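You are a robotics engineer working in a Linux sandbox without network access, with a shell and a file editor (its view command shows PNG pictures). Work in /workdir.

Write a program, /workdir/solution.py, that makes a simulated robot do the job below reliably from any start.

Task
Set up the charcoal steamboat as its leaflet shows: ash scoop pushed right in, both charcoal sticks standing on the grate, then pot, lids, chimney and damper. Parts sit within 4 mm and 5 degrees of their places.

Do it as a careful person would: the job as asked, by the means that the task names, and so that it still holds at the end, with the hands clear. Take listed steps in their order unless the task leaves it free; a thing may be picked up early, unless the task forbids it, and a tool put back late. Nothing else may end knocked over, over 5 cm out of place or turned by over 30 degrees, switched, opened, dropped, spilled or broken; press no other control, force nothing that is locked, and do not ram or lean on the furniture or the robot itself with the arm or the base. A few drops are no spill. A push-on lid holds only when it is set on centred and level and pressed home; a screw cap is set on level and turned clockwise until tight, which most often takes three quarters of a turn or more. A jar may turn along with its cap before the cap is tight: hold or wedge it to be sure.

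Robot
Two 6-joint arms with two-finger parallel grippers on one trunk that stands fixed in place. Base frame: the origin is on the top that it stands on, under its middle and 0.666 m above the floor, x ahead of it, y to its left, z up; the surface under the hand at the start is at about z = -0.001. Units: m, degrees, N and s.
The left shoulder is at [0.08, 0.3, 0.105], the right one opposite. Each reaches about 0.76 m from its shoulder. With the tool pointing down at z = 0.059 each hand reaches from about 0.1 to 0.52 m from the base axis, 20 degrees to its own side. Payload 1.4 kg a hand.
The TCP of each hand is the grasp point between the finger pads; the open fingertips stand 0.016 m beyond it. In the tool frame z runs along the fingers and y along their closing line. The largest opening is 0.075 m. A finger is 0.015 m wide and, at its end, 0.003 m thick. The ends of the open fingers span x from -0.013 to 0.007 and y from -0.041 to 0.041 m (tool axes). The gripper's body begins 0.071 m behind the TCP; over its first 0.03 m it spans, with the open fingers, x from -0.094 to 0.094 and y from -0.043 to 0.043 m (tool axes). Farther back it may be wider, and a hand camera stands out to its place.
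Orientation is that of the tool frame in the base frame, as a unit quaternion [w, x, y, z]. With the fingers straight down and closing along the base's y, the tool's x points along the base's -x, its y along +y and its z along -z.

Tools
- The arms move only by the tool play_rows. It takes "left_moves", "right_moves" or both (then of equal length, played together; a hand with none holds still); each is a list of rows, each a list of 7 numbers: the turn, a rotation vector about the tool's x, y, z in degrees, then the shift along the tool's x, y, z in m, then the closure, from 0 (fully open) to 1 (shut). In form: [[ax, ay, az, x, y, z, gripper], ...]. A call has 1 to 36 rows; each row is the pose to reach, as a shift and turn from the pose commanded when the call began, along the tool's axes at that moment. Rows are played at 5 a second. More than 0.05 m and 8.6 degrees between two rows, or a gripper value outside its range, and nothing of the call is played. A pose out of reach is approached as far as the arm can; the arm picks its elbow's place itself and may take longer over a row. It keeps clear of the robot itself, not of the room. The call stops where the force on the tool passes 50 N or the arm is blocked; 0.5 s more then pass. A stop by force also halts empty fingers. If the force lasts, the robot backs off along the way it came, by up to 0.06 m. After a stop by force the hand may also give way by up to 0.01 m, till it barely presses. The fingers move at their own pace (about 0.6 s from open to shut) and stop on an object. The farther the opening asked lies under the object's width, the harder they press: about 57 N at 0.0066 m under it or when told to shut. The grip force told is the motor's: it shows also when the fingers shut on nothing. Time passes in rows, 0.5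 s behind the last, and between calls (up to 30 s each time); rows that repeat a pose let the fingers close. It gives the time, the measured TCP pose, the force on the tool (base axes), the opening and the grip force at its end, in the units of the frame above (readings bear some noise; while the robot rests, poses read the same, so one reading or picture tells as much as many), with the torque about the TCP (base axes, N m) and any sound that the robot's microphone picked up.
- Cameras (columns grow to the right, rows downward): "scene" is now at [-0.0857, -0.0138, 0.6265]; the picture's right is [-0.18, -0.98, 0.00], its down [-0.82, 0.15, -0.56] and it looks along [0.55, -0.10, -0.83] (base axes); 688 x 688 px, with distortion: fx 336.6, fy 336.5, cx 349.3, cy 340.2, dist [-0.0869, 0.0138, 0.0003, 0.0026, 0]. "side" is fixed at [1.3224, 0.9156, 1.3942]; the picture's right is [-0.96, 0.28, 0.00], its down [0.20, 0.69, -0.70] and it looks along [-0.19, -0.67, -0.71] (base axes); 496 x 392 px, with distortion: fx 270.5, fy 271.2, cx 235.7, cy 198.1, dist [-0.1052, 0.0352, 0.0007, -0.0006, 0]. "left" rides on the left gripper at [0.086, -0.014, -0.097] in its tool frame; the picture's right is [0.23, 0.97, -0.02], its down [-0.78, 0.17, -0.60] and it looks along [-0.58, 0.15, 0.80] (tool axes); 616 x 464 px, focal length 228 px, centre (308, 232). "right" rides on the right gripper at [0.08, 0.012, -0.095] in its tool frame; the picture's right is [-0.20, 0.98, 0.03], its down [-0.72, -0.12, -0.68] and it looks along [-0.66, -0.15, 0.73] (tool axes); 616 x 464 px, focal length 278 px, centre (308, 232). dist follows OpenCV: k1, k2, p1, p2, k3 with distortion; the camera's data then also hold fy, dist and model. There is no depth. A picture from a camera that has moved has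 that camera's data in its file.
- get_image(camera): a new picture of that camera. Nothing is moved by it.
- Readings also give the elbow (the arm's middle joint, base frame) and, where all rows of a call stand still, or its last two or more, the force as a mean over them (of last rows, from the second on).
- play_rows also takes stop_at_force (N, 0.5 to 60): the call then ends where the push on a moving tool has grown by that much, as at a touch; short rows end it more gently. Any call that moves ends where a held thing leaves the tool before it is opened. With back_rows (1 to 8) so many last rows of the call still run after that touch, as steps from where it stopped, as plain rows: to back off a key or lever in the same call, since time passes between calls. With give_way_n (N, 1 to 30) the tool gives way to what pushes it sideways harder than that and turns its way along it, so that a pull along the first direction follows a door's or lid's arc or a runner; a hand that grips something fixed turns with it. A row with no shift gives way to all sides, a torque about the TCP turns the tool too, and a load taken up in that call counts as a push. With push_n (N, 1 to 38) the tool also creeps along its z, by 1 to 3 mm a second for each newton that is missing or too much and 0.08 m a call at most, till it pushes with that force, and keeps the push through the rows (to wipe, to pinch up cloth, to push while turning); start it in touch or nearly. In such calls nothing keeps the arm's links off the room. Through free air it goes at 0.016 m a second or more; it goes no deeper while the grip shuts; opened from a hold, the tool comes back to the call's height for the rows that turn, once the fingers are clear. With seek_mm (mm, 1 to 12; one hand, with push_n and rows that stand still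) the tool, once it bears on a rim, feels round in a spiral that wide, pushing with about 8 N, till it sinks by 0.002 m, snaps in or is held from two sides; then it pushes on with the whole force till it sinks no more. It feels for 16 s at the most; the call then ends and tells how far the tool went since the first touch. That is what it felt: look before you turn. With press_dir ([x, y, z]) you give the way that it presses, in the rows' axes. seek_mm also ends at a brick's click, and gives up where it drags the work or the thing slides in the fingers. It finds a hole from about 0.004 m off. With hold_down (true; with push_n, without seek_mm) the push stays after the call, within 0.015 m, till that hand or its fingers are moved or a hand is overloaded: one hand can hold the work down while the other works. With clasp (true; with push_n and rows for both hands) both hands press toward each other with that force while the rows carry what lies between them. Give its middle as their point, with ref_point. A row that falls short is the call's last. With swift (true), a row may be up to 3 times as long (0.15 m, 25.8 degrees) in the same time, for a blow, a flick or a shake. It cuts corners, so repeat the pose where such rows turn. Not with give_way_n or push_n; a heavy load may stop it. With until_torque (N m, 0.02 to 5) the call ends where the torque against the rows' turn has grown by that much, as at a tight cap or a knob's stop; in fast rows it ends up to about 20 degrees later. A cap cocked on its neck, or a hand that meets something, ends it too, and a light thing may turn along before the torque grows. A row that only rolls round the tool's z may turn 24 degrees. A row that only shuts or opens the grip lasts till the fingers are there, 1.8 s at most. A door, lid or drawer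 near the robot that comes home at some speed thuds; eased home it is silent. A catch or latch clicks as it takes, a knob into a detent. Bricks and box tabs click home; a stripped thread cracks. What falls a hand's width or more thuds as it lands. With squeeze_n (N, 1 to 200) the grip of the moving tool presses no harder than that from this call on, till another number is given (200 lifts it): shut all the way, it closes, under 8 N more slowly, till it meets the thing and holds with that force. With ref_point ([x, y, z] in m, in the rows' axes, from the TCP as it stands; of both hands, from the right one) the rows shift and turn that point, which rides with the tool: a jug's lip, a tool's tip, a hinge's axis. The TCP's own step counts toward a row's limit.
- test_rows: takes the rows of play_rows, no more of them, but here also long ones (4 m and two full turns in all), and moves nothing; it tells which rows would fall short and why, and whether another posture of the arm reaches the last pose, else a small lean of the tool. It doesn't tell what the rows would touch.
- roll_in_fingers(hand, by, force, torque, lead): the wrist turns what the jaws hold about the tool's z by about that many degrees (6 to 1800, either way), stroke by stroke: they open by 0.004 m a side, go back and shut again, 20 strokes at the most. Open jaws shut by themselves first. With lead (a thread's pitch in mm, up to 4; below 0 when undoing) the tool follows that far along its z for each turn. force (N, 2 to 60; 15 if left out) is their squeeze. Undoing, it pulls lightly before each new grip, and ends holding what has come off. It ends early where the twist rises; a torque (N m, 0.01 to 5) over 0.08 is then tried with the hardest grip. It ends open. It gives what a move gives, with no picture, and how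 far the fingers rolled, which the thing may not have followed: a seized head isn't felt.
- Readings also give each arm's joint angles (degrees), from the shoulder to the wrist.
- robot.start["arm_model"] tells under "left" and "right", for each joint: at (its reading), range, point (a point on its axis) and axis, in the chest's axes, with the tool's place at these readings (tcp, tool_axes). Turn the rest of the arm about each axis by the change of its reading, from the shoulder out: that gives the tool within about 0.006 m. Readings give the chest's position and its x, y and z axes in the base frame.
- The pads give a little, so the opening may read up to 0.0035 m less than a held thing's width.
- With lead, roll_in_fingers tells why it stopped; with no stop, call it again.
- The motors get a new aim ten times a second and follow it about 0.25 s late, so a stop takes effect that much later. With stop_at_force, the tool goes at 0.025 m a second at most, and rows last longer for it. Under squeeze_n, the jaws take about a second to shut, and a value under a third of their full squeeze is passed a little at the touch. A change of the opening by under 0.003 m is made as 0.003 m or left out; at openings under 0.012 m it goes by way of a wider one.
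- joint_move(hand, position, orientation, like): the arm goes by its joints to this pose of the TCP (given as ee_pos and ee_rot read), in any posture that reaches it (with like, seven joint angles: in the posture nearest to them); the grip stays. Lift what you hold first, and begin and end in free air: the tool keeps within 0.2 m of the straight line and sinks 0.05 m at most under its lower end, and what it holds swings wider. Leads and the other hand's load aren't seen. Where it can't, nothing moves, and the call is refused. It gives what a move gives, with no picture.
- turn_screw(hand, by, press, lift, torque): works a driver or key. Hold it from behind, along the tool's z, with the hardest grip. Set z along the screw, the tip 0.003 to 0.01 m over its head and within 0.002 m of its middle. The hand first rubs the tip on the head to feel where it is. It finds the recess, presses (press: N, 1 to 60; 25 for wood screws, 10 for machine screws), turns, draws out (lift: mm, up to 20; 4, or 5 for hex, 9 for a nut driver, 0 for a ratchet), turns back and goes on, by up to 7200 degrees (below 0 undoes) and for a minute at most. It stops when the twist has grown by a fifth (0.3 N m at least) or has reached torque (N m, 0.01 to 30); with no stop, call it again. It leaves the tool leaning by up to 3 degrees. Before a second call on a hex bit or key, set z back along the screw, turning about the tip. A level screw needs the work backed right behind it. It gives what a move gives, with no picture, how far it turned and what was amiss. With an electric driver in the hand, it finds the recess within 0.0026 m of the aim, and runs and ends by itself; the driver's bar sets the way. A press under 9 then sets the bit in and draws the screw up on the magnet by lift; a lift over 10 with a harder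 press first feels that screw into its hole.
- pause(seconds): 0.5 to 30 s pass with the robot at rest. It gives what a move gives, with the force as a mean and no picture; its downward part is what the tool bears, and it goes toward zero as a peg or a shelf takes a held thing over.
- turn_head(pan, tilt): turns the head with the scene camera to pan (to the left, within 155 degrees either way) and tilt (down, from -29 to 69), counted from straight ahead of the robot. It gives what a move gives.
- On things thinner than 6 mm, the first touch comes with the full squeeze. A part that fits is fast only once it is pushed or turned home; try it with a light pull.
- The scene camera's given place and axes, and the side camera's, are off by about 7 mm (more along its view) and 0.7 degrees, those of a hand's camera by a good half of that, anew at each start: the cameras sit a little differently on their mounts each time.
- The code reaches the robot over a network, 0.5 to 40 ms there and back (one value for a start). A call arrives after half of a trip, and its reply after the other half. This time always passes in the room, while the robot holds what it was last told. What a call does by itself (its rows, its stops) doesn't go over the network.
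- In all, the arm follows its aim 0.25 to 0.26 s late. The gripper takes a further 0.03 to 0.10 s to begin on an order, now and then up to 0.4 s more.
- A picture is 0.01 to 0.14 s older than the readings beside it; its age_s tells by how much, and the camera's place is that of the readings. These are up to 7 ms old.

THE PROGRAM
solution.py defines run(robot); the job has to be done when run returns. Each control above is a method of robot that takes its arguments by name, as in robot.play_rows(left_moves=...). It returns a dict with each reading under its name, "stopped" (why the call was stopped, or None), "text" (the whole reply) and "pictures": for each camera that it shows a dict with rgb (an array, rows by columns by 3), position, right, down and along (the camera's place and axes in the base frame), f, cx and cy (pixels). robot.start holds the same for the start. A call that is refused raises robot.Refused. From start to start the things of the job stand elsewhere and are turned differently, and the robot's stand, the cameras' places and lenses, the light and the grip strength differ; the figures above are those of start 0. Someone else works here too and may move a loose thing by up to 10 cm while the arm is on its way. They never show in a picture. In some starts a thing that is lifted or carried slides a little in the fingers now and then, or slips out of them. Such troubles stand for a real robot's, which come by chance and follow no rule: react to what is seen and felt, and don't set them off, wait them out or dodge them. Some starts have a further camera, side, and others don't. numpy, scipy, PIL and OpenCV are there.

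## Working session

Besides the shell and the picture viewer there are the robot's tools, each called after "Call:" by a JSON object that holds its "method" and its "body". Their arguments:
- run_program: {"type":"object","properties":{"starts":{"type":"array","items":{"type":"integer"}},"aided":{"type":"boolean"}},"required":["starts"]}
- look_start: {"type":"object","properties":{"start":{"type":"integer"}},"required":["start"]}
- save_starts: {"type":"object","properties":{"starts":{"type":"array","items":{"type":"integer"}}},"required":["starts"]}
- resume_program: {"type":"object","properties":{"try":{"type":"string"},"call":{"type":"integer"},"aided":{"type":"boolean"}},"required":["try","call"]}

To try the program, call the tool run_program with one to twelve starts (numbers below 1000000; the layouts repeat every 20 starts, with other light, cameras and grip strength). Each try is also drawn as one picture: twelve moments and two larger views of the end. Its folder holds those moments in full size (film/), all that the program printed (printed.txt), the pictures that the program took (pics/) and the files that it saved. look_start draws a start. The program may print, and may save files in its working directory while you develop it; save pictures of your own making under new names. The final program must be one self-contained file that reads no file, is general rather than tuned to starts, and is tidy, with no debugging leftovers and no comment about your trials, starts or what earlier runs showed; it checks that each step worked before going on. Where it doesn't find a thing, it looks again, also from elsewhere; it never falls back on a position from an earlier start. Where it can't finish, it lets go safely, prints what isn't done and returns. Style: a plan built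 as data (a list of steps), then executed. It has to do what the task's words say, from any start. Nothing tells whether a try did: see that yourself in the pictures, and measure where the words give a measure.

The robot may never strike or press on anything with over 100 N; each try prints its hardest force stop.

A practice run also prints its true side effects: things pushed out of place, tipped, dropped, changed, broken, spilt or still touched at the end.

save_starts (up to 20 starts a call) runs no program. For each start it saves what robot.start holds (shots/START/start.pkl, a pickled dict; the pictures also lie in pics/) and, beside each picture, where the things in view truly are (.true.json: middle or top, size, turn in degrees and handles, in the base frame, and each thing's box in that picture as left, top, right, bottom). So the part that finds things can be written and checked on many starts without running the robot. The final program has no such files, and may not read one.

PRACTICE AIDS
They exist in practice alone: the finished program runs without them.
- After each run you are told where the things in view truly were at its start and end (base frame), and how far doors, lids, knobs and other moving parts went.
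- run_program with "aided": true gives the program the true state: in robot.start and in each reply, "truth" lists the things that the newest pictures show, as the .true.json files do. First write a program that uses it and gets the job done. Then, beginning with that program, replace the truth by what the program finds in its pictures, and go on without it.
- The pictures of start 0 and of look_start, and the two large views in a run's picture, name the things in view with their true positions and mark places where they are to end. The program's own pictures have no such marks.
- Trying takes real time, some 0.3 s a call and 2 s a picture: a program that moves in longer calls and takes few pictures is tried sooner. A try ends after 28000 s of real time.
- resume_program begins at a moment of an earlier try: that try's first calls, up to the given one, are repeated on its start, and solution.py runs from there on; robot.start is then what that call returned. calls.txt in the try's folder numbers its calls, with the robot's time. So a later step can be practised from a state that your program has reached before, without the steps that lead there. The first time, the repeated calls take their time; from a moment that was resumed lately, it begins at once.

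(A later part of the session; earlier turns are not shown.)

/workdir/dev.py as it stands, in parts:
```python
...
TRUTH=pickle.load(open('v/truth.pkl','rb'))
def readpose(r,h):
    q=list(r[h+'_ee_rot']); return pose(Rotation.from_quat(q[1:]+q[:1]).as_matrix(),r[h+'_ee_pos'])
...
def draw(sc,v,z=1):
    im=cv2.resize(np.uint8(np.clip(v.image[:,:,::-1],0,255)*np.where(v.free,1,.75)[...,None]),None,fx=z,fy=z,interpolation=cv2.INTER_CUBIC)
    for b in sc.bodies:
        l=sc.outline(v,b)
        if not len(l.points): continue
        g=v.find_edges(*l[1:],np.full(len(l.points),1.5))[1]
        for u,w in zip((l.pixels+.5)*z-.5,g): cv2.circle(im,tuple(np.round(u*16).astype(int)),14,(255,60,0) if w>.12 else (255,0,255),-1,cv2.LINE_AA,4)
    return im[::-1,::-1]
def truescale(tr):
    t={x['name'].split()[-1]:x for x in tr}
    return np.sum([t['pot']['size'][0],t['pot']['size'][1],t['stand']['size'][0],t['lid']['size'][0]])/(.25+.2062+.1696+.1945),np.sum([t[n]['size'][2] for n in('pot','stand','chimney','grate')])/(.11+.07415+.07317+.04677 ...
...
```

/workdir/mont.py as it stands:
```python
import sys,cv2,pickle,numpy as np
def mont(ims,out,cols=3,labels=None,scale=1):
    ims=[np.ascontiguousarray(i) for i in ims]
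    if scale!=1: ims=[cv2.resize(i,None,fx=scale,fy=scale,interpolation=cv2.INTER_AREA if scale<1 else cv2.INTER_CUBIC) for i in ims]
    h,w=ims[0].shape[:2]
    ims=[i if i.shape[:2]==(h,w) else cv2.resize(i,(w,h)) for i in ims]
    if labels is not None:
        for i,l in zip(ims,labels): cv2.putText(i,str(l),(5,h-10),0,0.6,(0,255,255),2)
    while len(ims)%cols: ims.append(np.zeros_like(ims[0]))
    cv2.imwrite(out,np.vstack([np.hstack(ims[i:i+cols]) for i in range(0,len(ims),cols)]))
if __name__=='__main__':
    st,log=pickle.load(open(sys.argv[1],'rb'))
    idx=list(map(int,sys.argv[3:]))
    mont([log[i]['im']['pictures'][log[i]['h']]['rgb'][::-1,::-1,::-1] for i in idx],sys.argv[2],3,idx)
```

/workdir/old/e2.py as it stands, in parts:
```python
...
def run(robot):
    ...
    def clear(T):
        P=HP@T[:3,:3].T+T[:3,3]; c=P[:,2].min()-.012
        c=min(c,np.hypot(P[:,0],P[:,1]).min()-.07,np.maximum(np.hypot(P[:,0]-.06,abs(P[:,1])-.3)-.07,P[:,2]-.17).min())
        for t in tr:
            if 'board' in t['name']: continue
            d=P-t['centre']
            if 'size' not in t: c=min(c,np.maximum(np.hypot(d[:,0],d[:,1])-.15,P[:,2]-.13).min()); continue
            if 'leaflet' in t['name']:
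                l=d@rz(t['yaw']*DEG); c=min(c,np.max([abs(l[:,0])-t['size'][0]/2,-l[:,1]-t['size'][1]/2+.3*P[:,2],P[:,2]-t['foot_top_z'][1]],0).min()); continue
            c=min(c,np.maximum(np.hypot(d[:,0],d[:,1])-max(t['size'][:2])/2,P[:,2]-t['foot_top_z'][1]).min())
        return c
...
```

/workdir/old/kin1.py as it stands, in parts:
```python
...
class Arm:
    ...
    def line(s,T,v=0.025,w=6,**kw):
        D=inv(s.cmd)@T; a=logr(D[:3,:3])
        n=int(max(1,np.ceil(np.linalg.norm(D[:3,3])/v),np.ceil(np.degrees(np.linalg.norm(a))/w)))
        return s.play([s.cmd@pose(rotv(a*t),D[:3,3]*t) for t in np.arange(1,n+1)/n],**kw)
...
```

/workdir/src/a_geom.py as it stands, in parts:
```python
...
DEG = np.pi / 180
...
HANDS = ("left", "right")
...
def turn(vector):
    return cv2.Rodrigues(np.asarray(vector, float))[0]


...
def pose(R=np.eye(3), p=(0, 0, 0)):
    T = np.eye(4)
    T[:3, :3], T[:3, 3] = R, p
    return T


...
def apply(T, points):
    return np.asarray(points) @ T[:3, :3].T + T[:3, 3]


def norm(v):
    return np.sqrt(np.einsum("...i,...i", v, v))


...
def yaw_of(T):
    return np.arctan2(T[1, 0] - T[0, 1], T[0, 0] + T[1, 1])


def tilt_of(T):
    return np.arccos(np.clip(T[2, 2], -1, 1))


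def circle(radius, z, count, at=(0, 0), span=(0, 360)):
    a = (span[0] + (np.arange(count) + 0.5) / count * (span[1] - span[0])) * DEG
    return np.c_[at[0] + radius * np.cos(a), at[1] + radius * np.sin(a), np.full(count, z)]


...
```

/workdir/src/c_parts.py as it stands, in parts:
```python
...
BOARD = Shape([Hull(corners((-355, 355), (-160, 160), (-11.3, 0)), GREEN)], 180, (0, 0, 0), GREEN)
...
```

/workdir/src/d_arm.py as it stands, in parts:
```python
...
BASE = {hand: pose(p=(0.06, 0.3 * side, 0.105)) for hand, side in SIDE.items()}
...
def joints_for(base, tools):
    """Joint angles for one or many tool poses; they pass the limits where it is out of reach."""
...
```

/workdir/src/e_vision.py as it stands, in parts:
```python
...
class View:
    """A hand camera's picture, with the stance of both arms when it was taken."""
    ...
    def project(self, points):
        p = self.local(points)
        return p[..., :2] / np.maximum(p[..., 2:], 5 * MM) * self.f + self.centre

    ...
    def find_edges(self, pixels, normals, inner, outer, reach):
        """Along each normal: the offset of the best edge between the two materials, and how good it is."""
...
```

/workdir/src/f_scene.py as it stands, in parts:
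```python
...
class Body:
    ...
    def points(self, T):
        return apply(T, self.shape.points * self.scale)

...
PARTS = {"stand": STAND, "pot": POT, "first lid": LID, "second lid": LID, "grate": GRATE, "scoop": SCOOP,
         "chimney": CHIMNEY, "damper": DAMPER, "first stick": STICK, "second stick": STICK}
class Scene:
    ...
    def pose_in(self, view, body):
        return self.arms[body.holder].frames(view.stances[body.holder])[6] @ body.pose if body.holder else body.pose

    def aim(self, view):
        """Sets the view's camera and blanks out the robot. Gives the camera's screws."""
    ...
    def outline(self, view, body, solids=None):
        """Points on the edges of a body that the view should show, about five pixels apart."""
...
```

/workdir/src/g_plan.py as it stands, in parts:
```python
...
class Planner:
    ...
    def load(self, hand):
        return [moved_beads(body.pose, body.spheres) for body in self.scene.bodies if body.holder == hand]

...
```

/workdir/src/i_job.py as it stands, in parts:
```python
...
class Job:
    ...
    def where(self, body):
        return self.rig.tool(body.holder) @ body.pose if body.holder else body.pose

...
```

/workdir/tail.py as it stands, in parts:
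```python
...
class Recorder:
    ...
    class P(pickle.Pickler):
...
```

```bash
cd /workdir && grep -v '  look' runs/009_start20/notes.txt | sed 's/  */ /g' | head -150
```

```text
[24 44s] MOVE scoop right cost 2.0 to [272.3 -78.5 10.4] tilt -10.0 width 19.2
[30 71s] glide right [ 2. -1.5 -6.8] left [ 0.3 1.1 -0.2] 0.4
[31 73s] glide right [ 0.3 1.1 -26.2] left [-0.8 0.7 -0.5] 0.3
[33 76s] glide right [-0.5 0.1 -4.7] left [-0.8 -1. -0.8] 0.2
[34 79s] glide right [-0.8 -1. -0.8] left [-1. 0.1 -0.7] 0.1
[35 81s] glide right [-1. 0.1 -0.7] left [-0.5 -0.3 -0.4] 0.5
[36 85s] opening 19.4 for 19.2
[37 89s] glide right [ 0. 0. 40.] left [-0.3 0.7 3.1] 0.5
[43 112s] glide right [ 1.3 0.3 -34.4] left [ 1.2 -0.5 0.3] 0.6
[45 113s] line up [-0.8 0.5 -0.8] 0.5
[46 116s] glide right [ 0.7 -0.3 0.4] left [ 0.3 -0. 0.9] 0.3
[48 117s] line up [ 0.4 -0.3 -0.8] 0.7
[49 120s] glide right [18.6 -0.3 1. ] left [-0.2 -0.5 -0.6] 0.7
[51 121s] line up [0.6 0.6 0.5] 0.9
[52 123s] glide right [-0.4 -0.9 -0. ] left [-0.4 0.1 -0.1] 0.2
[54 125s] line up [ 1.4 -0.4 -0.2] 0.5
[55 127s] glide right [-1.3 0.3 0.5] left [ 0.8 0.4 -0.4] 0.2
[57 128s] line up [ 0.7 -0.8 0.1] 0.2
[58 130s] glide right [-0.6 0.8 0.1] left [0.3 0.5 0.3] 0.3
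[60 132s] line up [ 0.5 -0.3 0.1] 0.5
[61 137s] glide right [41.4 -1. -0.2] left [ 3.2 0.2 -0.2] 0.5
[63 139s] line up [-4. 1. -0.1] 0.9
[64 143s] glide right [ 3.8 -0.7 -0.6] left [-0.3 0. -0.2] 0.5
[66 144s] line up [ 1. -0. -0.7] 0.8
[67 147s] glide right [-1.1 0.3 0.5] left [ 0.1 0.5 -0.4] 0.5
[69 149s] line up [ 0.9 -0.6 0. ] 0.5
[70 151s] glide right [-0.9 0.7 -0.1] left [-0.9 0.3 0.3] 0.2
[72 152s] line up [ 1.2 0.3 -0.4] 0.4
[73 155s] glide right [11.6 -0.5 -1. ] left [ 3.2 -0.3 -0.8] 0.8
[75 156s] sits? scoop [-1. -0.1 1.2] 0.8
[77 161s] glide right [ 0. 0. 34.8] left [-0.4 -0.9 0.7] 0.1
[79 162s] sits? scoop [-1.5 -0.2 -0.2] 0.8
[79 163s] MOVE grate right cost 0.2 to [309.2 -79.6 39.3] tilt 9.9 width 10.8
[84 176s] glide right [ 0.1 1.8 -12.1] left [0.1 1. 2.7] 0.4
[85 178s] glide right [ 0.1 1. -23.3] left [-0.3 -2. -2.5] 0.3
[87 179s] glide right [-1.5 -1.4 -6.3] left [0.4 0.3 1.8] 0.1
[88 180s] glide right [0.4 0.3 1.8] left [ 0.4 -0.1 0.5] 0.2
[89 182s] opening 10.1 for 10.8
[90 185s] glide right [ 0. 0. 40.] left [-0.4 -0.8 0.2] 0.1
[95 195s] glide right [ 2.5 -0.7 -19.1] left [ 0.7 0.5 -0.9] 0.1
[97 196s] line up [-0.8 -0.9 0.9] 0.3
[98 198s] glide right [ 0.8 1. -0.9] left [ 0.6 0.3 -0. ] 0.1
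[100 200s] line up [-0. -0.9 0. ] 0.2
[101 202s] glide right [ 0. 1. -0.] left [-0.6 -0.6 -0.1] 0.4
[103 203s] line up [ 1.5 -0.3 0.1] 0.4
[104 205s] glide right [-1.5 0.3 -0.1] left [-0.8 -1.8 0.6] 0.2
[106 207s] line up [ 1.4 1.1 -0.9] 0.1
[107 210s] glide right [ -1.5 -1.1 -29.9] left [ 1.5 -0.2 -2.1] 0.2
[109 212s] sits? grate [-1.3 0.2 0.8] 0.3
[111 217s] glide right [ 0. 0. 47.7] left [-1.2 -1.1 0.7] 0.4
[113 218s] sits? grate [-1.2 -0.5 -0.5] 0.5
[113 221s] MOVE first stick left cost 2.1 to [309.1 -60.2 43.3] tilt 30.3 width 23.4
[119 237s] glide left [ 0.2 1.4 -11.5] left [-0.8 -0.3 0.6] 0.2
[120 239s] glide left [ -0.8 -0.3 -25.4] left [-0.4 0.7 -0.5] 0.3
[122 241s] glide left [-0.4 1.1 -4.3] left [-0.5 -0.2 0.6] 0.5
[123 244s] opening 23.1 for 23.4
[124 247s] glide left [ 0. 0. 40.] left [-0.4 0.6 0.5] 0.2
[129 260s] glide left [ -1.8 -4.8 -18.5] left [-1.1 1.8 -2. ] 0.6
[131 261s] line up [ 0.8 -1.9 1.1] 1.0
[132 264s] glide left [-0.9 1.8 -1.1] left [-0. -0. 1.7] 0.2
[134 265s] line up [-0.8 -0.5 -2.4] 0.7
[135 267s] glide left [0.8 0.5 2.4] left [-0.3 0.5 0.5] 0.3
[137 269s] line up [-0.8 -1.1 -0.7] 0.5
[138 271s] glide left [0.7 1.1 0.7] left [-1.2 0.2 -1.3] 0.5
[140 272s] line up [ 0.8 -0.6 1.2] 0.4
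[141 275s] glide left [ -0.7 0.5 -20.2] left [ 0.3 -0.4 -1.9] 0.3
[143 277s] line up [-0.1 0.7 1.9] 0.3
[144 279s] glide left [ 0.1 -0.6 -1.9] left [-0.1 -1.1 0.2] 0.3
[146 280s] line up [-0.4 1.2 -0.8] 0.3
[147 282s] glide left [ 0.4 -1.1 0.8] left [-0.4 -0.5 0.7] 0.2
[149 284s] line up [ 0.1 0.5 -1.2] 0.3
[150 286s] glide left [-0.1 -0.5 1.2] left [-1.5 0.3 -0.6] 0.5
[152 288s] line up [ 0.7 -0.7 0.7] 0.5
[153 290s] glide left [-0.6 0.6 -6.3] left [-0.9 0.8 -1.9] 0.4
[155 291s] sits? first stick [ 0.6 -0.9 0.6] 0.2
[157 296s] glide left [ 0. 0. 45.] left [-0.5 0.5 0.6] 0.2
[159 298s] sits? first stick [ 0.6 -0.5 0.6] 0.6
[159 299s] MOVE second stick left cost 3.2 to [307.4 -99.5 43.7] tilt 29.9 width 27.0
[164 311s] glide left [ 0.6 2.6 -9.9] left [ 1.1 -0.5 0.9] 0.3
[165 313s] glide left [ 1.1 -0.5 -25.1] left [-0.7 0.1 -0.1] 0.4
[167 315s] glide left [-1. 1. -3.9] left [ 0.3 -0.7 -0.5] 0.2
[168 318s] opening 26.4 for 27.0
[169 321s] glide left [ 0. 0. 40.] left [-1.2 0.6 0.1] 0.2
[175 338s] glide left [ -0.6 -5.5 -20.2] left [-0.5 1.6 1.6] 0.2
[177 340s] line up [-0.4 -1.7 -2.7] 0.6
[178 342s] glide left [0.5 1.8 2.7] left [-1.6 1.1 -0.9] 0.3
[180 344s] line up [-0.4 -2.2 0.5] 0.2
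[181 346s] glide left [ 0.4 2.2 -0.5] left [-0.6 0.9 -0.5] 0.2
[183 348s] line up [ 0.4 -0.9 0.3] 0.3
[184 350s] glide left [-0.3 0.9 -0.3] left [ 0.8 -1.4 1.3] 0.3
[186 352s] line up [-1.5 1.1 -1.8] 0.5
[187 354s] glide left [ 1.5 -1. -17.2] left [-0.5 -0.7 -2.4] 0.4
[189 356s] line up [0.2 1.1 2.1] 0.5
[190 358s] glide left [-0.1 -1.2 -2.1] left [-0.9 1.4 -1.3] 0.7
[192 360s] line up [ 1.1 -1.1 1.3] 0.7
[193 362s] glide left [-1. 1. -1.3] left [-0.8 0.5 -0.2] 0.5
[195 364s] line up [ 0.6 -0.6 -0.5] 0.6
[196 366s] glide left [-0.6 0.5 0.5] left [ 0.3 0.5 -0.5] 0.2
[198 368s] line up [-0.2 -0. 0.4] 0.4
[199 370s] glide left [ 0.1 0.1 -6. ] left [ 0.6 -0.1 -2. ] 0.2
[201 372s] sits? second stick [-0.4 0.5 0.5] 0.3
[203 376s] glide left [ 0. 0. 44.9] left [-1. 0.7 1.2] 0.3
[205 377s] sits? second stick [-0.3 0.7 0.5] 0.1
[205 378s] MOVE pot left cost 0.4 to [309.5 -79.2 57.5] tilt 30.0 width 43.2
[210 389s] glide left [ 2.6 1.5 -8. ] left [-0.3 -2. -1.7] 0.3
[211 391s] glide left [ -0.3 -2. -27.7] left [-0.9 0.1 0.2] 0.1
[213 393s] glide left [-0.3 -1. -3.8] left [-1.4 0.8 -0.7] 0.3
[214 394s] glide left [-1.4 0.8 -0.7] left [-0.2 -0.1 0.6] 0.2
[215 397s] opening 43.3 for 43.2
[216 402s] glide left [ 0. 0. 40.] left [ 3.9 -2.5 2.9] 1.4
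[221 415s] glide left [ 4.2 -2.6 -28.1] left [-1.8 -0.5 1.1] 0.4
[223 417s] line up [ 0.3 -0.6 -2.4] 0.6
[224 420s] glide left [-0.3 1. 2.4] left [-1.2 -0.8 0.2] 0.3
[226 421s] line up [ 1.2 0.8 -0.3] 0.2
[227 424s] glide left [-1.2 -0.6 0.3] left [-0.4 -0.3 0.1] 0.2
[229 425s] line up [ 0.9 0.8 -0.2] 0.3
[230 428s] glide left [-0.8 -0.6 0.2] left [ 0.3 -0.9 -1. ] 0.4
[232 429s] line up [0. 0.8 0.7] 0.4
[233 433s] glide left [ 0. -0.9 -14.1] left [-0.3 0. -1.9] 0.5
[235 435s] sits? pot [ 0.2 -0.2 0.2] 0.4
[237 440s] glide left [ 0. 0. 41.4] left [ -4.4 10. -10. ] 0.9
[239 441s] sits? pot [-0.1 0.1 -0.2] 0.9
[239 446s] MOVE first lid right cost 0.1 to [309.1 -77.9 110.7] tilt 19.9 width 19.6
[245 460s] glide right [ -1.2 -0.9 -11.3] left [ 1.6 0.6 -0. ] 0.5
[246 462s] glide right [ 1.6 0.6 -26. ] left [-1. -0.4 0.8] 0.1
[248 464s] glide right [-0.5 0.9 -2.8] left [-0.7 0.4 -0.8] 0.1
[249 465s] glide right [-0.7 0.4 -0.8] left [ 0.5 -0.2 1.4] 0.1
[250 466s] glide right [ 0.5 -0.2 1.4] left [-0.3 -0.2 0.2] 0.1
[251 468s] opening 18.7 for 19.6
[252 471s] glide right [ 0. 0. 40.] left [-1.1 -0.2 0. ] 0.2
[257 484s] glide right [ 0.5 -0. -17.6] left [ 0.2 -0.1 -0.5] 0.2
[259 485s] line up [ 0.2 -0.2 0.2] 0.4
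[260 489s] glide right [ -0.1 0.3 -12.7] left [ 0.2 0.3 -1.7] 0.4
[262 491s] sits? first lid [-0.5 0.9 1.2] 1.6
[264 495s] glide right [ 0. 0. 30.2] left [-0.7 -2.3 -0.5] 0.6
[266 497s] sits? first lid [-1.7 2.4 1.6] 1.8
[266 497s] MOVE first lid right cost 0.1 to [309.5 -77.7 110.4] tilt 19.9 width 19.6
[271 507s] glide right [ 1.2 1.5 -10.3] left [0.6 0.6 1.4] 0.8
[272 508s] glide right [ 0.6 0.6 -24.6] left [ 0.5 -1. -0.5] 0.3
[274 510s] glide right [ 0.1 -0.7 -3.6] left [0.7 0. 0.2] 0.6
[275 514s] opening 19.4 for 19.6
[276 517s] glide right [ 0. 0. 40.] left [ 0.4 -1. 1.3] 0.2
[281 524s] glide right [ 2.4 2.1 -19.9] left [-1. 0.4 0.6] 0.6
[283 525s] line up [ 1. -0.6 -0.7] 0.8
[284 528s] glide right [-0.8 0.7 0.6] left [1. 0.5 0.2] 0.4
[286 529s] line up [ 0.5 -1.3 -0.3] 0.6
[287 531s] glide right [-0.4 1.3 0.3] left [ 0.5 -0.8 -2.4] 0.3
[289 533s] line up [-0.3 0.2 2.6] 0.5
[290 535s] glide right [ 0.4 -0.1 -2.7] left [ 1. -0.1 -1. ] 0.3
[292 537s] line up [-0.6 0.1 0.8] 0.3
```

View /workdir/runs/009_start20/film.png

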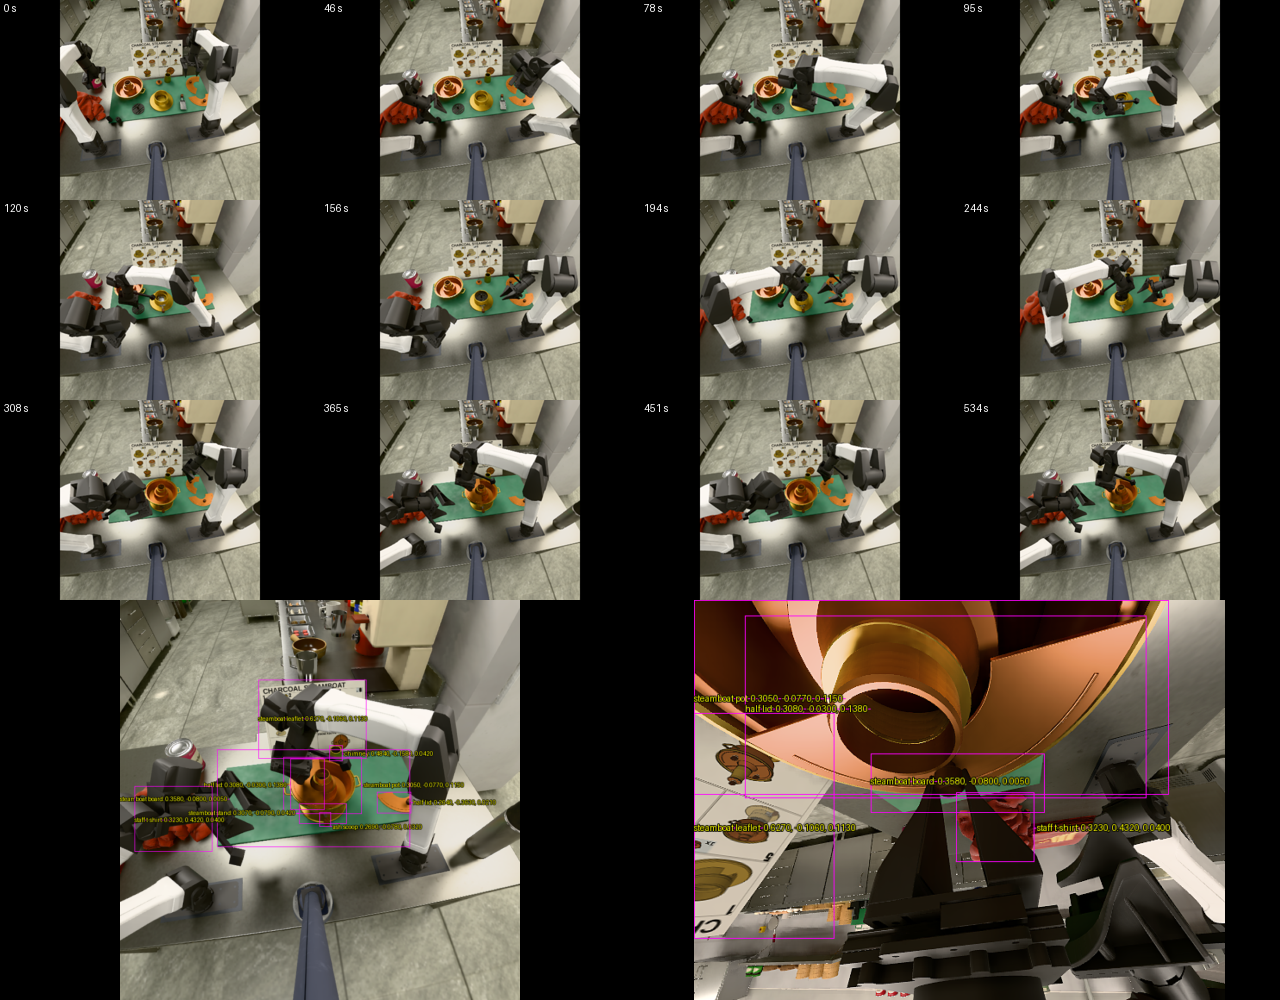

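```bash
cd /workdir && cat >> dev.py <<'EOF'
def note(*a): pass
def snapshot(*a): pass
class Run:
    def __init__(s,name):
        s.dir=sorted(glob.glob(f'runs/*_start{name}') or glob.glob(f'runs/{name}'))[-1]
        class U(pickle.Unpickler):
            def persistent_load(u,k): return globals()[k]
        s.start,s.log,s.snaps=U(open(s.dir+'/log.pkl','rb')).load()
    def picture(s,call):
        (h,p),=s.log[call][2]['pictures'].items(); return dict(p,rgb=cv2.imdecode(p['rgb'],1))
    def snap(s,i):
        import copy
        kind,n,sc,vs,name=s.snaps[i]; sc=pickle.loads(pickle.dumps(sc)); views=[]
        sc.board.shape=BOARD
        for k,b in sc.parts.items(): b.shape=PARTS[k]
        for call,h,st,cam in vs:
            v=View(h,s.picture(call),st,sc.arms[h].gains); v.call=call; sc.aim(v); views.append(v)
            if kind==2: v.camera=cam
        return sc,views
    def truth(s,i): return [t for call,*_ in s.snaps[i][3][-2:] for t in s.log[call][2].get('truth',[])]
def crop(sc,v,name,size=600,margin=1.3,marks=True):
    b=sc.parts[name]; u=v.project(b.points(sc.pose_in(v,b))); u=np.clip(u,0,[616,464]); c=(u.min(0)+u.max(0))/2; n=int(max(np.ptp(u,axis=0).max()*margin,40)); z=size/n
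    im=cv2.warpAffine(np.uint8(np.clip(v.image[:,:,::-1]/255,0,1)**.8*255*np.where(v.free,1,.8)[...,None]),np.array([[z,0,size/2-z*c[0]],[0,z,size/2-z*c[1]]]),(size,size),flags=cv2.INTER_CUBIC)
    for b in sc.bodies if marks else ():
        l=sc.outline(v,b)
        if not len(l.points): continue
        g=v.find_edges(*l[1:],np.full(len(l.points),1.5))[1]
        for u,w in zip((l.pixels-c)*z+size/2,g): cv2.circle(im,tuple(np.round(u*16).astype(int)),18,(255,60,0) if w>.12 else (0,255,0),-1,cv2.LINE_AA,4)
    return im[::-1,::-1]
EOF
cat > sv.py <<'EOF'
from dev import *
R=Run(sys.argv[1]); ims=[]; L=[]
for i in map(int,sys.argv[3:]):
    sc,views=R.snap(abs(i))
    for v in views[:6]: ims.append(draw(sc,v) if sys.argv[2]=='all' else crop(sc,v,sys.argv[2],marks=i>=0)); L.append(f'{i} {v.hand}')
mont(ims,'v/a.png',2 if len(ims) in(2,4) else 3,L,1 if len(ims)<5 else .8)
EOF
grep -n '' runs/009_start20/notes.txt | sed 's/  */ /g' | awk -F: '$1>150' | grep -E 'look|sits|TROUB|MOVE|stopped|badly' | cut -d: -f2- | head -70
```

```text
[198 368s] look 104 l r boar:9/8 stan:9/7 pot:-/8 fid:8/- grat:3/4 scoo:8/7 chim:9/- damp:6/- ftic:2/- stic*:8/-
[201 372s] look 106 l r boar:9/8 stan:9/7 fid:8/- sid:3/- grat:2/4 scoo:8/7 chim:9/- damp:6/- ftic:3/- stic*:7/-
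[201 372s] sits? second stick [-0.4 0.5 0.5] 0.3
[205 377s] look 108 l r boar:9/8 stan:9/7 pot:-/9 fid:9/- sid:6/- grat:6/6 scoo:8/7 chim:9/- damp:7/- ftic:-/6 stic:7/7
[205 377s] sits? second stick [-0.3 0.7 0.5] 0.1
[205 378s] MOVE pot left cost 0.4 to [309.5 -79.2 57.5] tilt 30.0 width 43.2
[208 387s] look 110 l boar:8 stan:8 pot:8 fid:8 sid:7 scoo:7 chim:8 damp:6 stic:6
[212 392s] look 112 l boar:7 stan:8 pot:7 scoo:8 chim:7 damp:6 stic:7
[217 403s] look 114 l boar:8 stan:8 pot*:8 fid:8 sid:6 scoo:7 stic:6
[220 411s] look 116 l r boar:8/9 stan:-/9 pot*:7/9 sid:6/- grat:-/0 scoo:-/7 chim:-/7 damp:-/6
[223 417s] look 118 l r boar:8/8 stan:-/9 pot*:7/9 sid:9/- scoo:-/7 chim:-/7 damp:-/7
[226 421s] look 120 l r boar:8/8 stan:-/9 pot*:7/9 sid:9/- scoo:-/7 chim:-/7 damp:-/7
[229 425s] look 122 l r boar:8/8 stan:-/9 pot*:7/9 sid:9/- scoo:-/7 chim:-/7 damp:-/7
[232 429s] look 124 l r boar:8/8 stan:-/9 pot*:7/9 sid:9/- scoo:-/7 chim:-/7 damp:-/6
[235 435s] look 126 l r boar:8/8 stan:-/9 pot*:7/9 sid:9/- scoo:-/6 chim:-/7 damp:-/6
[235 435s] sits? pot [ 0.2 -0.2 0.2] 0.4
[239 441s] look 128 l r boar:8/8 stan:-/9 pot:8/9 fid:9/- sid:9/- scoo:-/7 chim:7/7 damp:-/7
[239 441s] sits? pot [-0.1 0.1 -0.2] 0.9
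[239 446s] MOVE first lid right cost 0.1 to [309.1 -77.9 110.7] tilt 19.9 width 19.6
[243 457s] look 130 r boar:9 stan:9 pot:8 fid:9 damp:4
[247 462s] look 132 r boar:9 stan:9 pot:5 fid:9 chim:7 damp:6
[253 472s] look 134 r boar:8 stan:9 pot:8 fid*:8 chim:8 damp:6
[256 481s] look 136 l r boar:9/8 stan:9/- pot:8/6 fid*:9/8 sid:8/- scoo:6/- damp:7/-
[259 485s] look 138 l r boar:9/8 stan:8/- pot:8/6 fid*:8/8 sid:7/- scoo:6/- damp:6/-
[262 491s] look 140 l r boar:9/8 stan:9/- pot:8/7 fid*:-/7 sid:8/- scoo:6/- damp:6/-
[262 491s] sits? first lid [-0.5 0.9 1.2] 1.6
[266 497s] look 142 l r boar:9/9 stan:8/- pot:8/7 fid:8/8 sid:8/- scoo:6/- damp:7/-
[266 497s] sits? first lid [-1.7 2.4 1.6] 1.8
[266 497s] MOVE first lid right cost 0.1 to [309.5 -77.7 110.4] tilt 19.9 width 19.6
[269 504s] look 144 r boar:9 pot:7 fid:8
[273 509s] look 146 r boar:9 pot:8 fid:8
[277 518s] look 148 r boar:8 pot:5 fid*:9
[280 521s] look 150 l r boar:8/8 stan:8/- pot:8/4 fid*:8/9 scoo:6/-
[283 525s] look 152 l r boar:8/8 stan:8/- pot:8/6 fid*:-/9 scoo:6/-
[286 529s] look 154 l r boar:9/9 stan:8/- pot:8/7 fid*:-/9 scoo:6/-
[289 533s] look 156 l r boar:8/9 stan:8/- pot:8/6 fid*:-/9 scoo:6/-
[292 537s] look 158 l r boar:8/8 stan:8/- pot:8/6 fid*:-/9 scoo:7/-
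[295 542s] look 160 l r boar:8/8 stan:8/- pot:8/7 fid*:-/9 scoo:6/-
[295 542s] sits? first lid [0.1 1. 2.8] 1.6
[299 549s] look 162 l r boar:9/9 stan:8/- pot:9/7 fid:8/8 scoo:6/-
[299 549s] sits? first lid [-1.9 2.4 1.8] 2.6
[299 550s] MOVE first lid right cost 0.1 to [309.4 -78.2 110.5] tilt 20.0 width 19.6
[302 554s] look 164 r boar:9 pot:7 fid:8
[306 559s] look 166 r boar:8 pot:8 fid:8
[310 569s] look 168 r boar:7 pot:5 fid*:9
[313 573s] look 170 l r boar:8/8 stan:8/- pot:8/6 fid*:8/9 scoo:6/-
[316 578s] look 172 l r boar:8/8 stan:8/- pot:8/6 fid*:-/9 scoo:6/-
[319 583s] look 174 l r boar:8/8 stan:9/- pot:8/7 fid*:-/9 scoo:6/-
[319 583s] sits? first lid [0. 0.4 3.1] 1.7
[323 590s] look 176 l r boar:9/9 stan:8/- pot:8/6 fid*:-/8 scoo:6/-
[326 593s] look 178 l r boar:8/8 stan:8/- pot:8/6 fid*:-/9 scoo:6/-
[329 597s] look 180 l r boar:9/8 stan:9/- pot:8/6 fid*:-/9 scoo:6/-
[332 603s] look 182 l r boar:9/8 stan:9/- pot:8/7 fid*:-/9 scoo:6/-
[332 603s] sits? first lid [-0.5 0.1 3.2] 1.1
[336 611s] look 184 l r boar:8/9 stan:9/- pot:8/7 fid*:9/9 scoo:6/-
[339 616s] look 186 l r boar:9/9 stan:9/- pot:8/5 fid*:-/9 scoo:6/-
[342 620s] look 188 l r boar:9/8 stan:9/- pot:8/7 fid*:-/9 scoo:6/-
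[345 624s] look 190 l r boar:8/8 stan:8/- pot:8/6 fid*:-/9 scoo:6/-
[348 630s] look 192 l r boar:9/8 stan:9/- pot:8/7 fid*:-/9 scoo:6/-
[348 630s] sits? first lid [-0.4 -0.3 3.6] 1.6
[349 634s] TROUBLE the first lid doesn't go home
[353 647s] look 194 l r boar:8/9 stan:9/9 pot:8/8 fid*:-/7 scoo:6/- chim:-/7 damp:-/7
[356 653s] look 196 l r boar:9/9 stan:9/9 pot:8/7 fid*:-/6 scoo:6/- chim:-/8 damp:-/5
[359 657s] look 198 l r boar:9/8 stan:9/9 pot:8/6 fid*:-/6 scoo:6/- chim:-/8 damp:-/5
[362 661s] look 200 l r boar:9/9 stan:9/9 pot:8/7 fid*:-/6 scoo:6/- chim:-/8 damp:-/6
[365 665s] look 202 l r boar:9/9 stan:9/9 pot:8/7 fid*:-/7 scoo:6/- chim:-/8 damp:-/5
[368 670s] look 204 l r boar:9/9 stan:9/9 pot:8/7 fid*:-/9 scoo:6/- chim:-/8 damp:-/4
[368 670s] sits? first lid [-0.5 -0.4 -0. ] 0.5
[372 675s] look 206 l r boar:8/8 stan:9/9 pot:8/8 fid:-/9 scoo:6/- chim:-/8 damp:-/5
[372 680s] MOVE first lid right cost 0.1 to [308.7 -77.8 110.3] tilt 20.1 width 19.6
```

```bash
cd /workdir && python sv.py 20 pot 128 -128 142 -142 && python - <<'EOF'
from dev import *
R=Run(20)
for i in (128,138,140,142,160,162,174,182,192):
    sc,views=R.snap(i); tr=R.truth(i); p=[t for t in tr if t['name'].endswith('pot')][0]; l=min([t for t in tr if t['name'].endswith('lid')],key=lambda t:norm(np.subtract(t['centre'],p['centre'])))
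    b=sc.parts['first lid']; P=sc.parts['pot']; T=sc.pose_in(views[0],b)
    print(i,'true',np.subtract(l['centre'],p['centre'])*1e3,l['yaw'],p['yaw'],l['tilt'],p['tilt'],l['foot_top_z'],p['foot_top_z'],'est',(apply(T,b.shape.middle*b.scale)-P.middle)*1e3,round(yaw_of(T)/DEG,1),round(yaw_of(P.pose)/DEG,1),round(tilt_of(T)/DEG,1),round(tilt_of(P.pose)/DEG,1),b.scale,(b.shape.middle*1e3))
print(truescale(TRUTH[20]))
EOF
```

```text
128 true [ 116. -260.  -94.] 150.0 89.0 0 0 [0.01, 0.033] [0.067, 0.163] est [ 115.91 -260.05  -93.26] 149.7 87.0 0.2 0.1 [0.94 0.94 0.86] [  0.  -48.9  13.2]
138 true [ 2. 47. 28.] 177.0 89.0 1 0 [0.131, 0.156] [0.067, 0.163] est [ 2.5  46.6  28.47] 177.3 87.1 0.2 0.1 [0.94 0.94 0.86] [  0.  -48.9  13.2]
140 true [ 2. 47. 17.] 177.0 89.0 0 0 [0.12, 0.144] [0.067, 0.163] est [ 1.76 47.69 18.25] 175.8 87.2 0.7 0.1 [0.94 0.94 0.86] [  0.  -48.9  13.2]
142 true [ 2. 47. 17.] 176.0 89.0 0 0 [0.12, 0.143] [0.067, 0.163] est [ 0.57 49.25 18.68] 176.4 87.2 1.7 0.1 [0.94 0.94 0.86] [  0.  -48.9  13.2]
160 true [ 3. 48. 17.] 175.0 89.0 0 0 [0.12, 0.144] [0.067, 0.164] est [ 2.75 47.72 19.99] 175.5 86.7 1.1 0.1 [0.94 0.94 0.86] [  0.  -48.9  13.2]
162 true [ 3. 48. 17.] 175.0 89.0 0 0 [0.12, 0.143] [0.067, 0.163] est [ 0.81 49.16 18.93] 175.0 86.6 2.1 0.1 [0.94 0.94 0.86] [  0.  -48.9  13.2]
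174 true [ 3. 47. 18.] 175.0 89.0 1 1 [0.12, 0.147] [0.067, 0.164] est [ 2.93 47.17 20.34] 175.2 86.4 1.2 0.2 [0.94 0.94 0.86] [  0.  -48.9  13.2]
182 true [ 2. 46. 17.] 175.0 89.0 0 0 [0.12, 0.144] [0.067, 0.164] est [ 2.55 46.85 20.39] 175.5 86.2 0.9 0.2 [0.94 0.94 0.86] [  0.  -48.9  13.2]
192 true [ 3. 47. 17.] 174.0 89.0 1 1 [0.12, 0.145] [0.066, 0.165] est [ 2.82 46.36 20.82] 174.7 85.9 1.2 0.2 [0.94 0.94 0.86] [  0.  -48.9  13.2]
(np.float64(0.9472144337437521), np.float64(0.8615870301555462))
```

View /workdir/v/a.png

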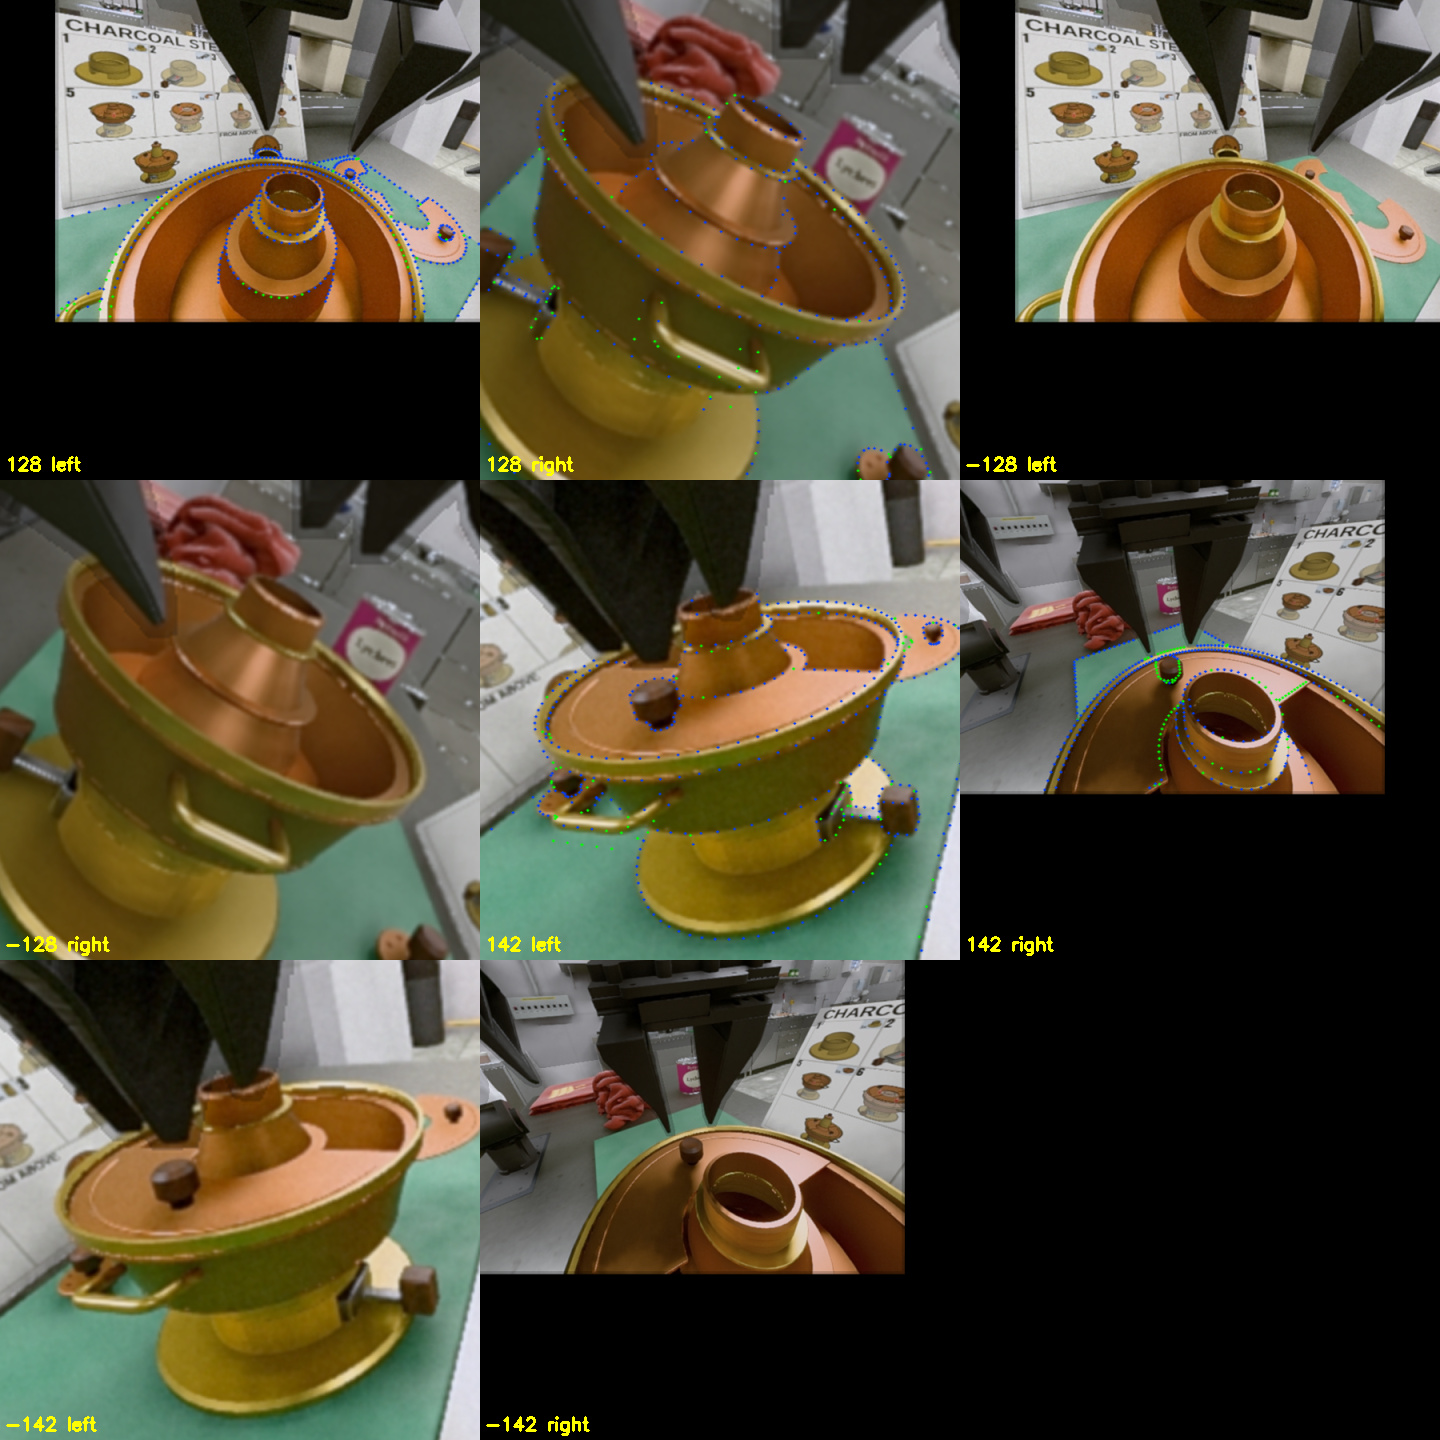

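```bash
cd /workdir && cat > t11.py <<'EOF'
from dev import *
R=Run(20); im=np.full((1200,1600,3),255,np.uint8)
for hi,h in enumerate(HANDS):
    C=readpose(R.start,h); rows=[]; ql=joints_for(BASE[h],C)
    for n,k,r in R.log:
        if n=='play_rows' and h+'_moves' in k:
            m=np.array(k[h+'_moves'][-1]); C=C@pose(turn(m[:3]*DEG),m[3:6]); qc=joints_for(BASE[h],C); q=joints_for(BASE[h],readpose(r,h)); rows.append(np.r_[(qc-ql)/DEG,(q-qc)/DEG]); ql=qc
    rows=np.array(rows)[:95]
    for j in range(6):
        y0=100+200*j; x=hi*800+20+np.arange(len(rows))*8; y=(y0-rows[:,6+j]*80).astype(int)
        for k in(-.5,0,.5): cv2.line(im,(hi*800,int(y0+80*k)),(hi*800+790,int(y0+80*k)),(200,200,200) if k else (0,0,0))
        cv2.polylines(im,[np.c_[x,y]],False,(160,160,160))
        for a,b,d in zip(x,y,rows[:,j]): cv2.circle(im,(int(a),int(b)),2 if abs(d)<.4 else 3 if abs(d)<1 else 5,(0,0,255) if d>0 else (255,0,0),-1)
cv2.imwrite('v/a.png',im)
print(R.log[31][2]['text'][:700])
print([ (len(k.get('right_moves',k.get('left_moves'))),r['clock']) for n,k,r in R.log[24:80] if n=='play_rows'])
EOF
python t11.py
```

```text
taken
[(29, 46.3), (36, 54.6), (1, 55.4), (3, 57.0), (5, 58.6), (7, 60.6), (4, 62.1), (4, 63.4), (4, 64.7), (3, 66.5), (9, 68.8), (36, 77.8), (10, 80.3), (8, 83.1), (4, 84.8), (6, 87.0), (4, 88.7), (4, 90.4), (4, 92.1), (8, 95.1), (4, 96.8), (4, 98.5), (4, 100.2), (5, 102.1), (3, 103.8), (8, 106.2), (29, 114.2)]
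```

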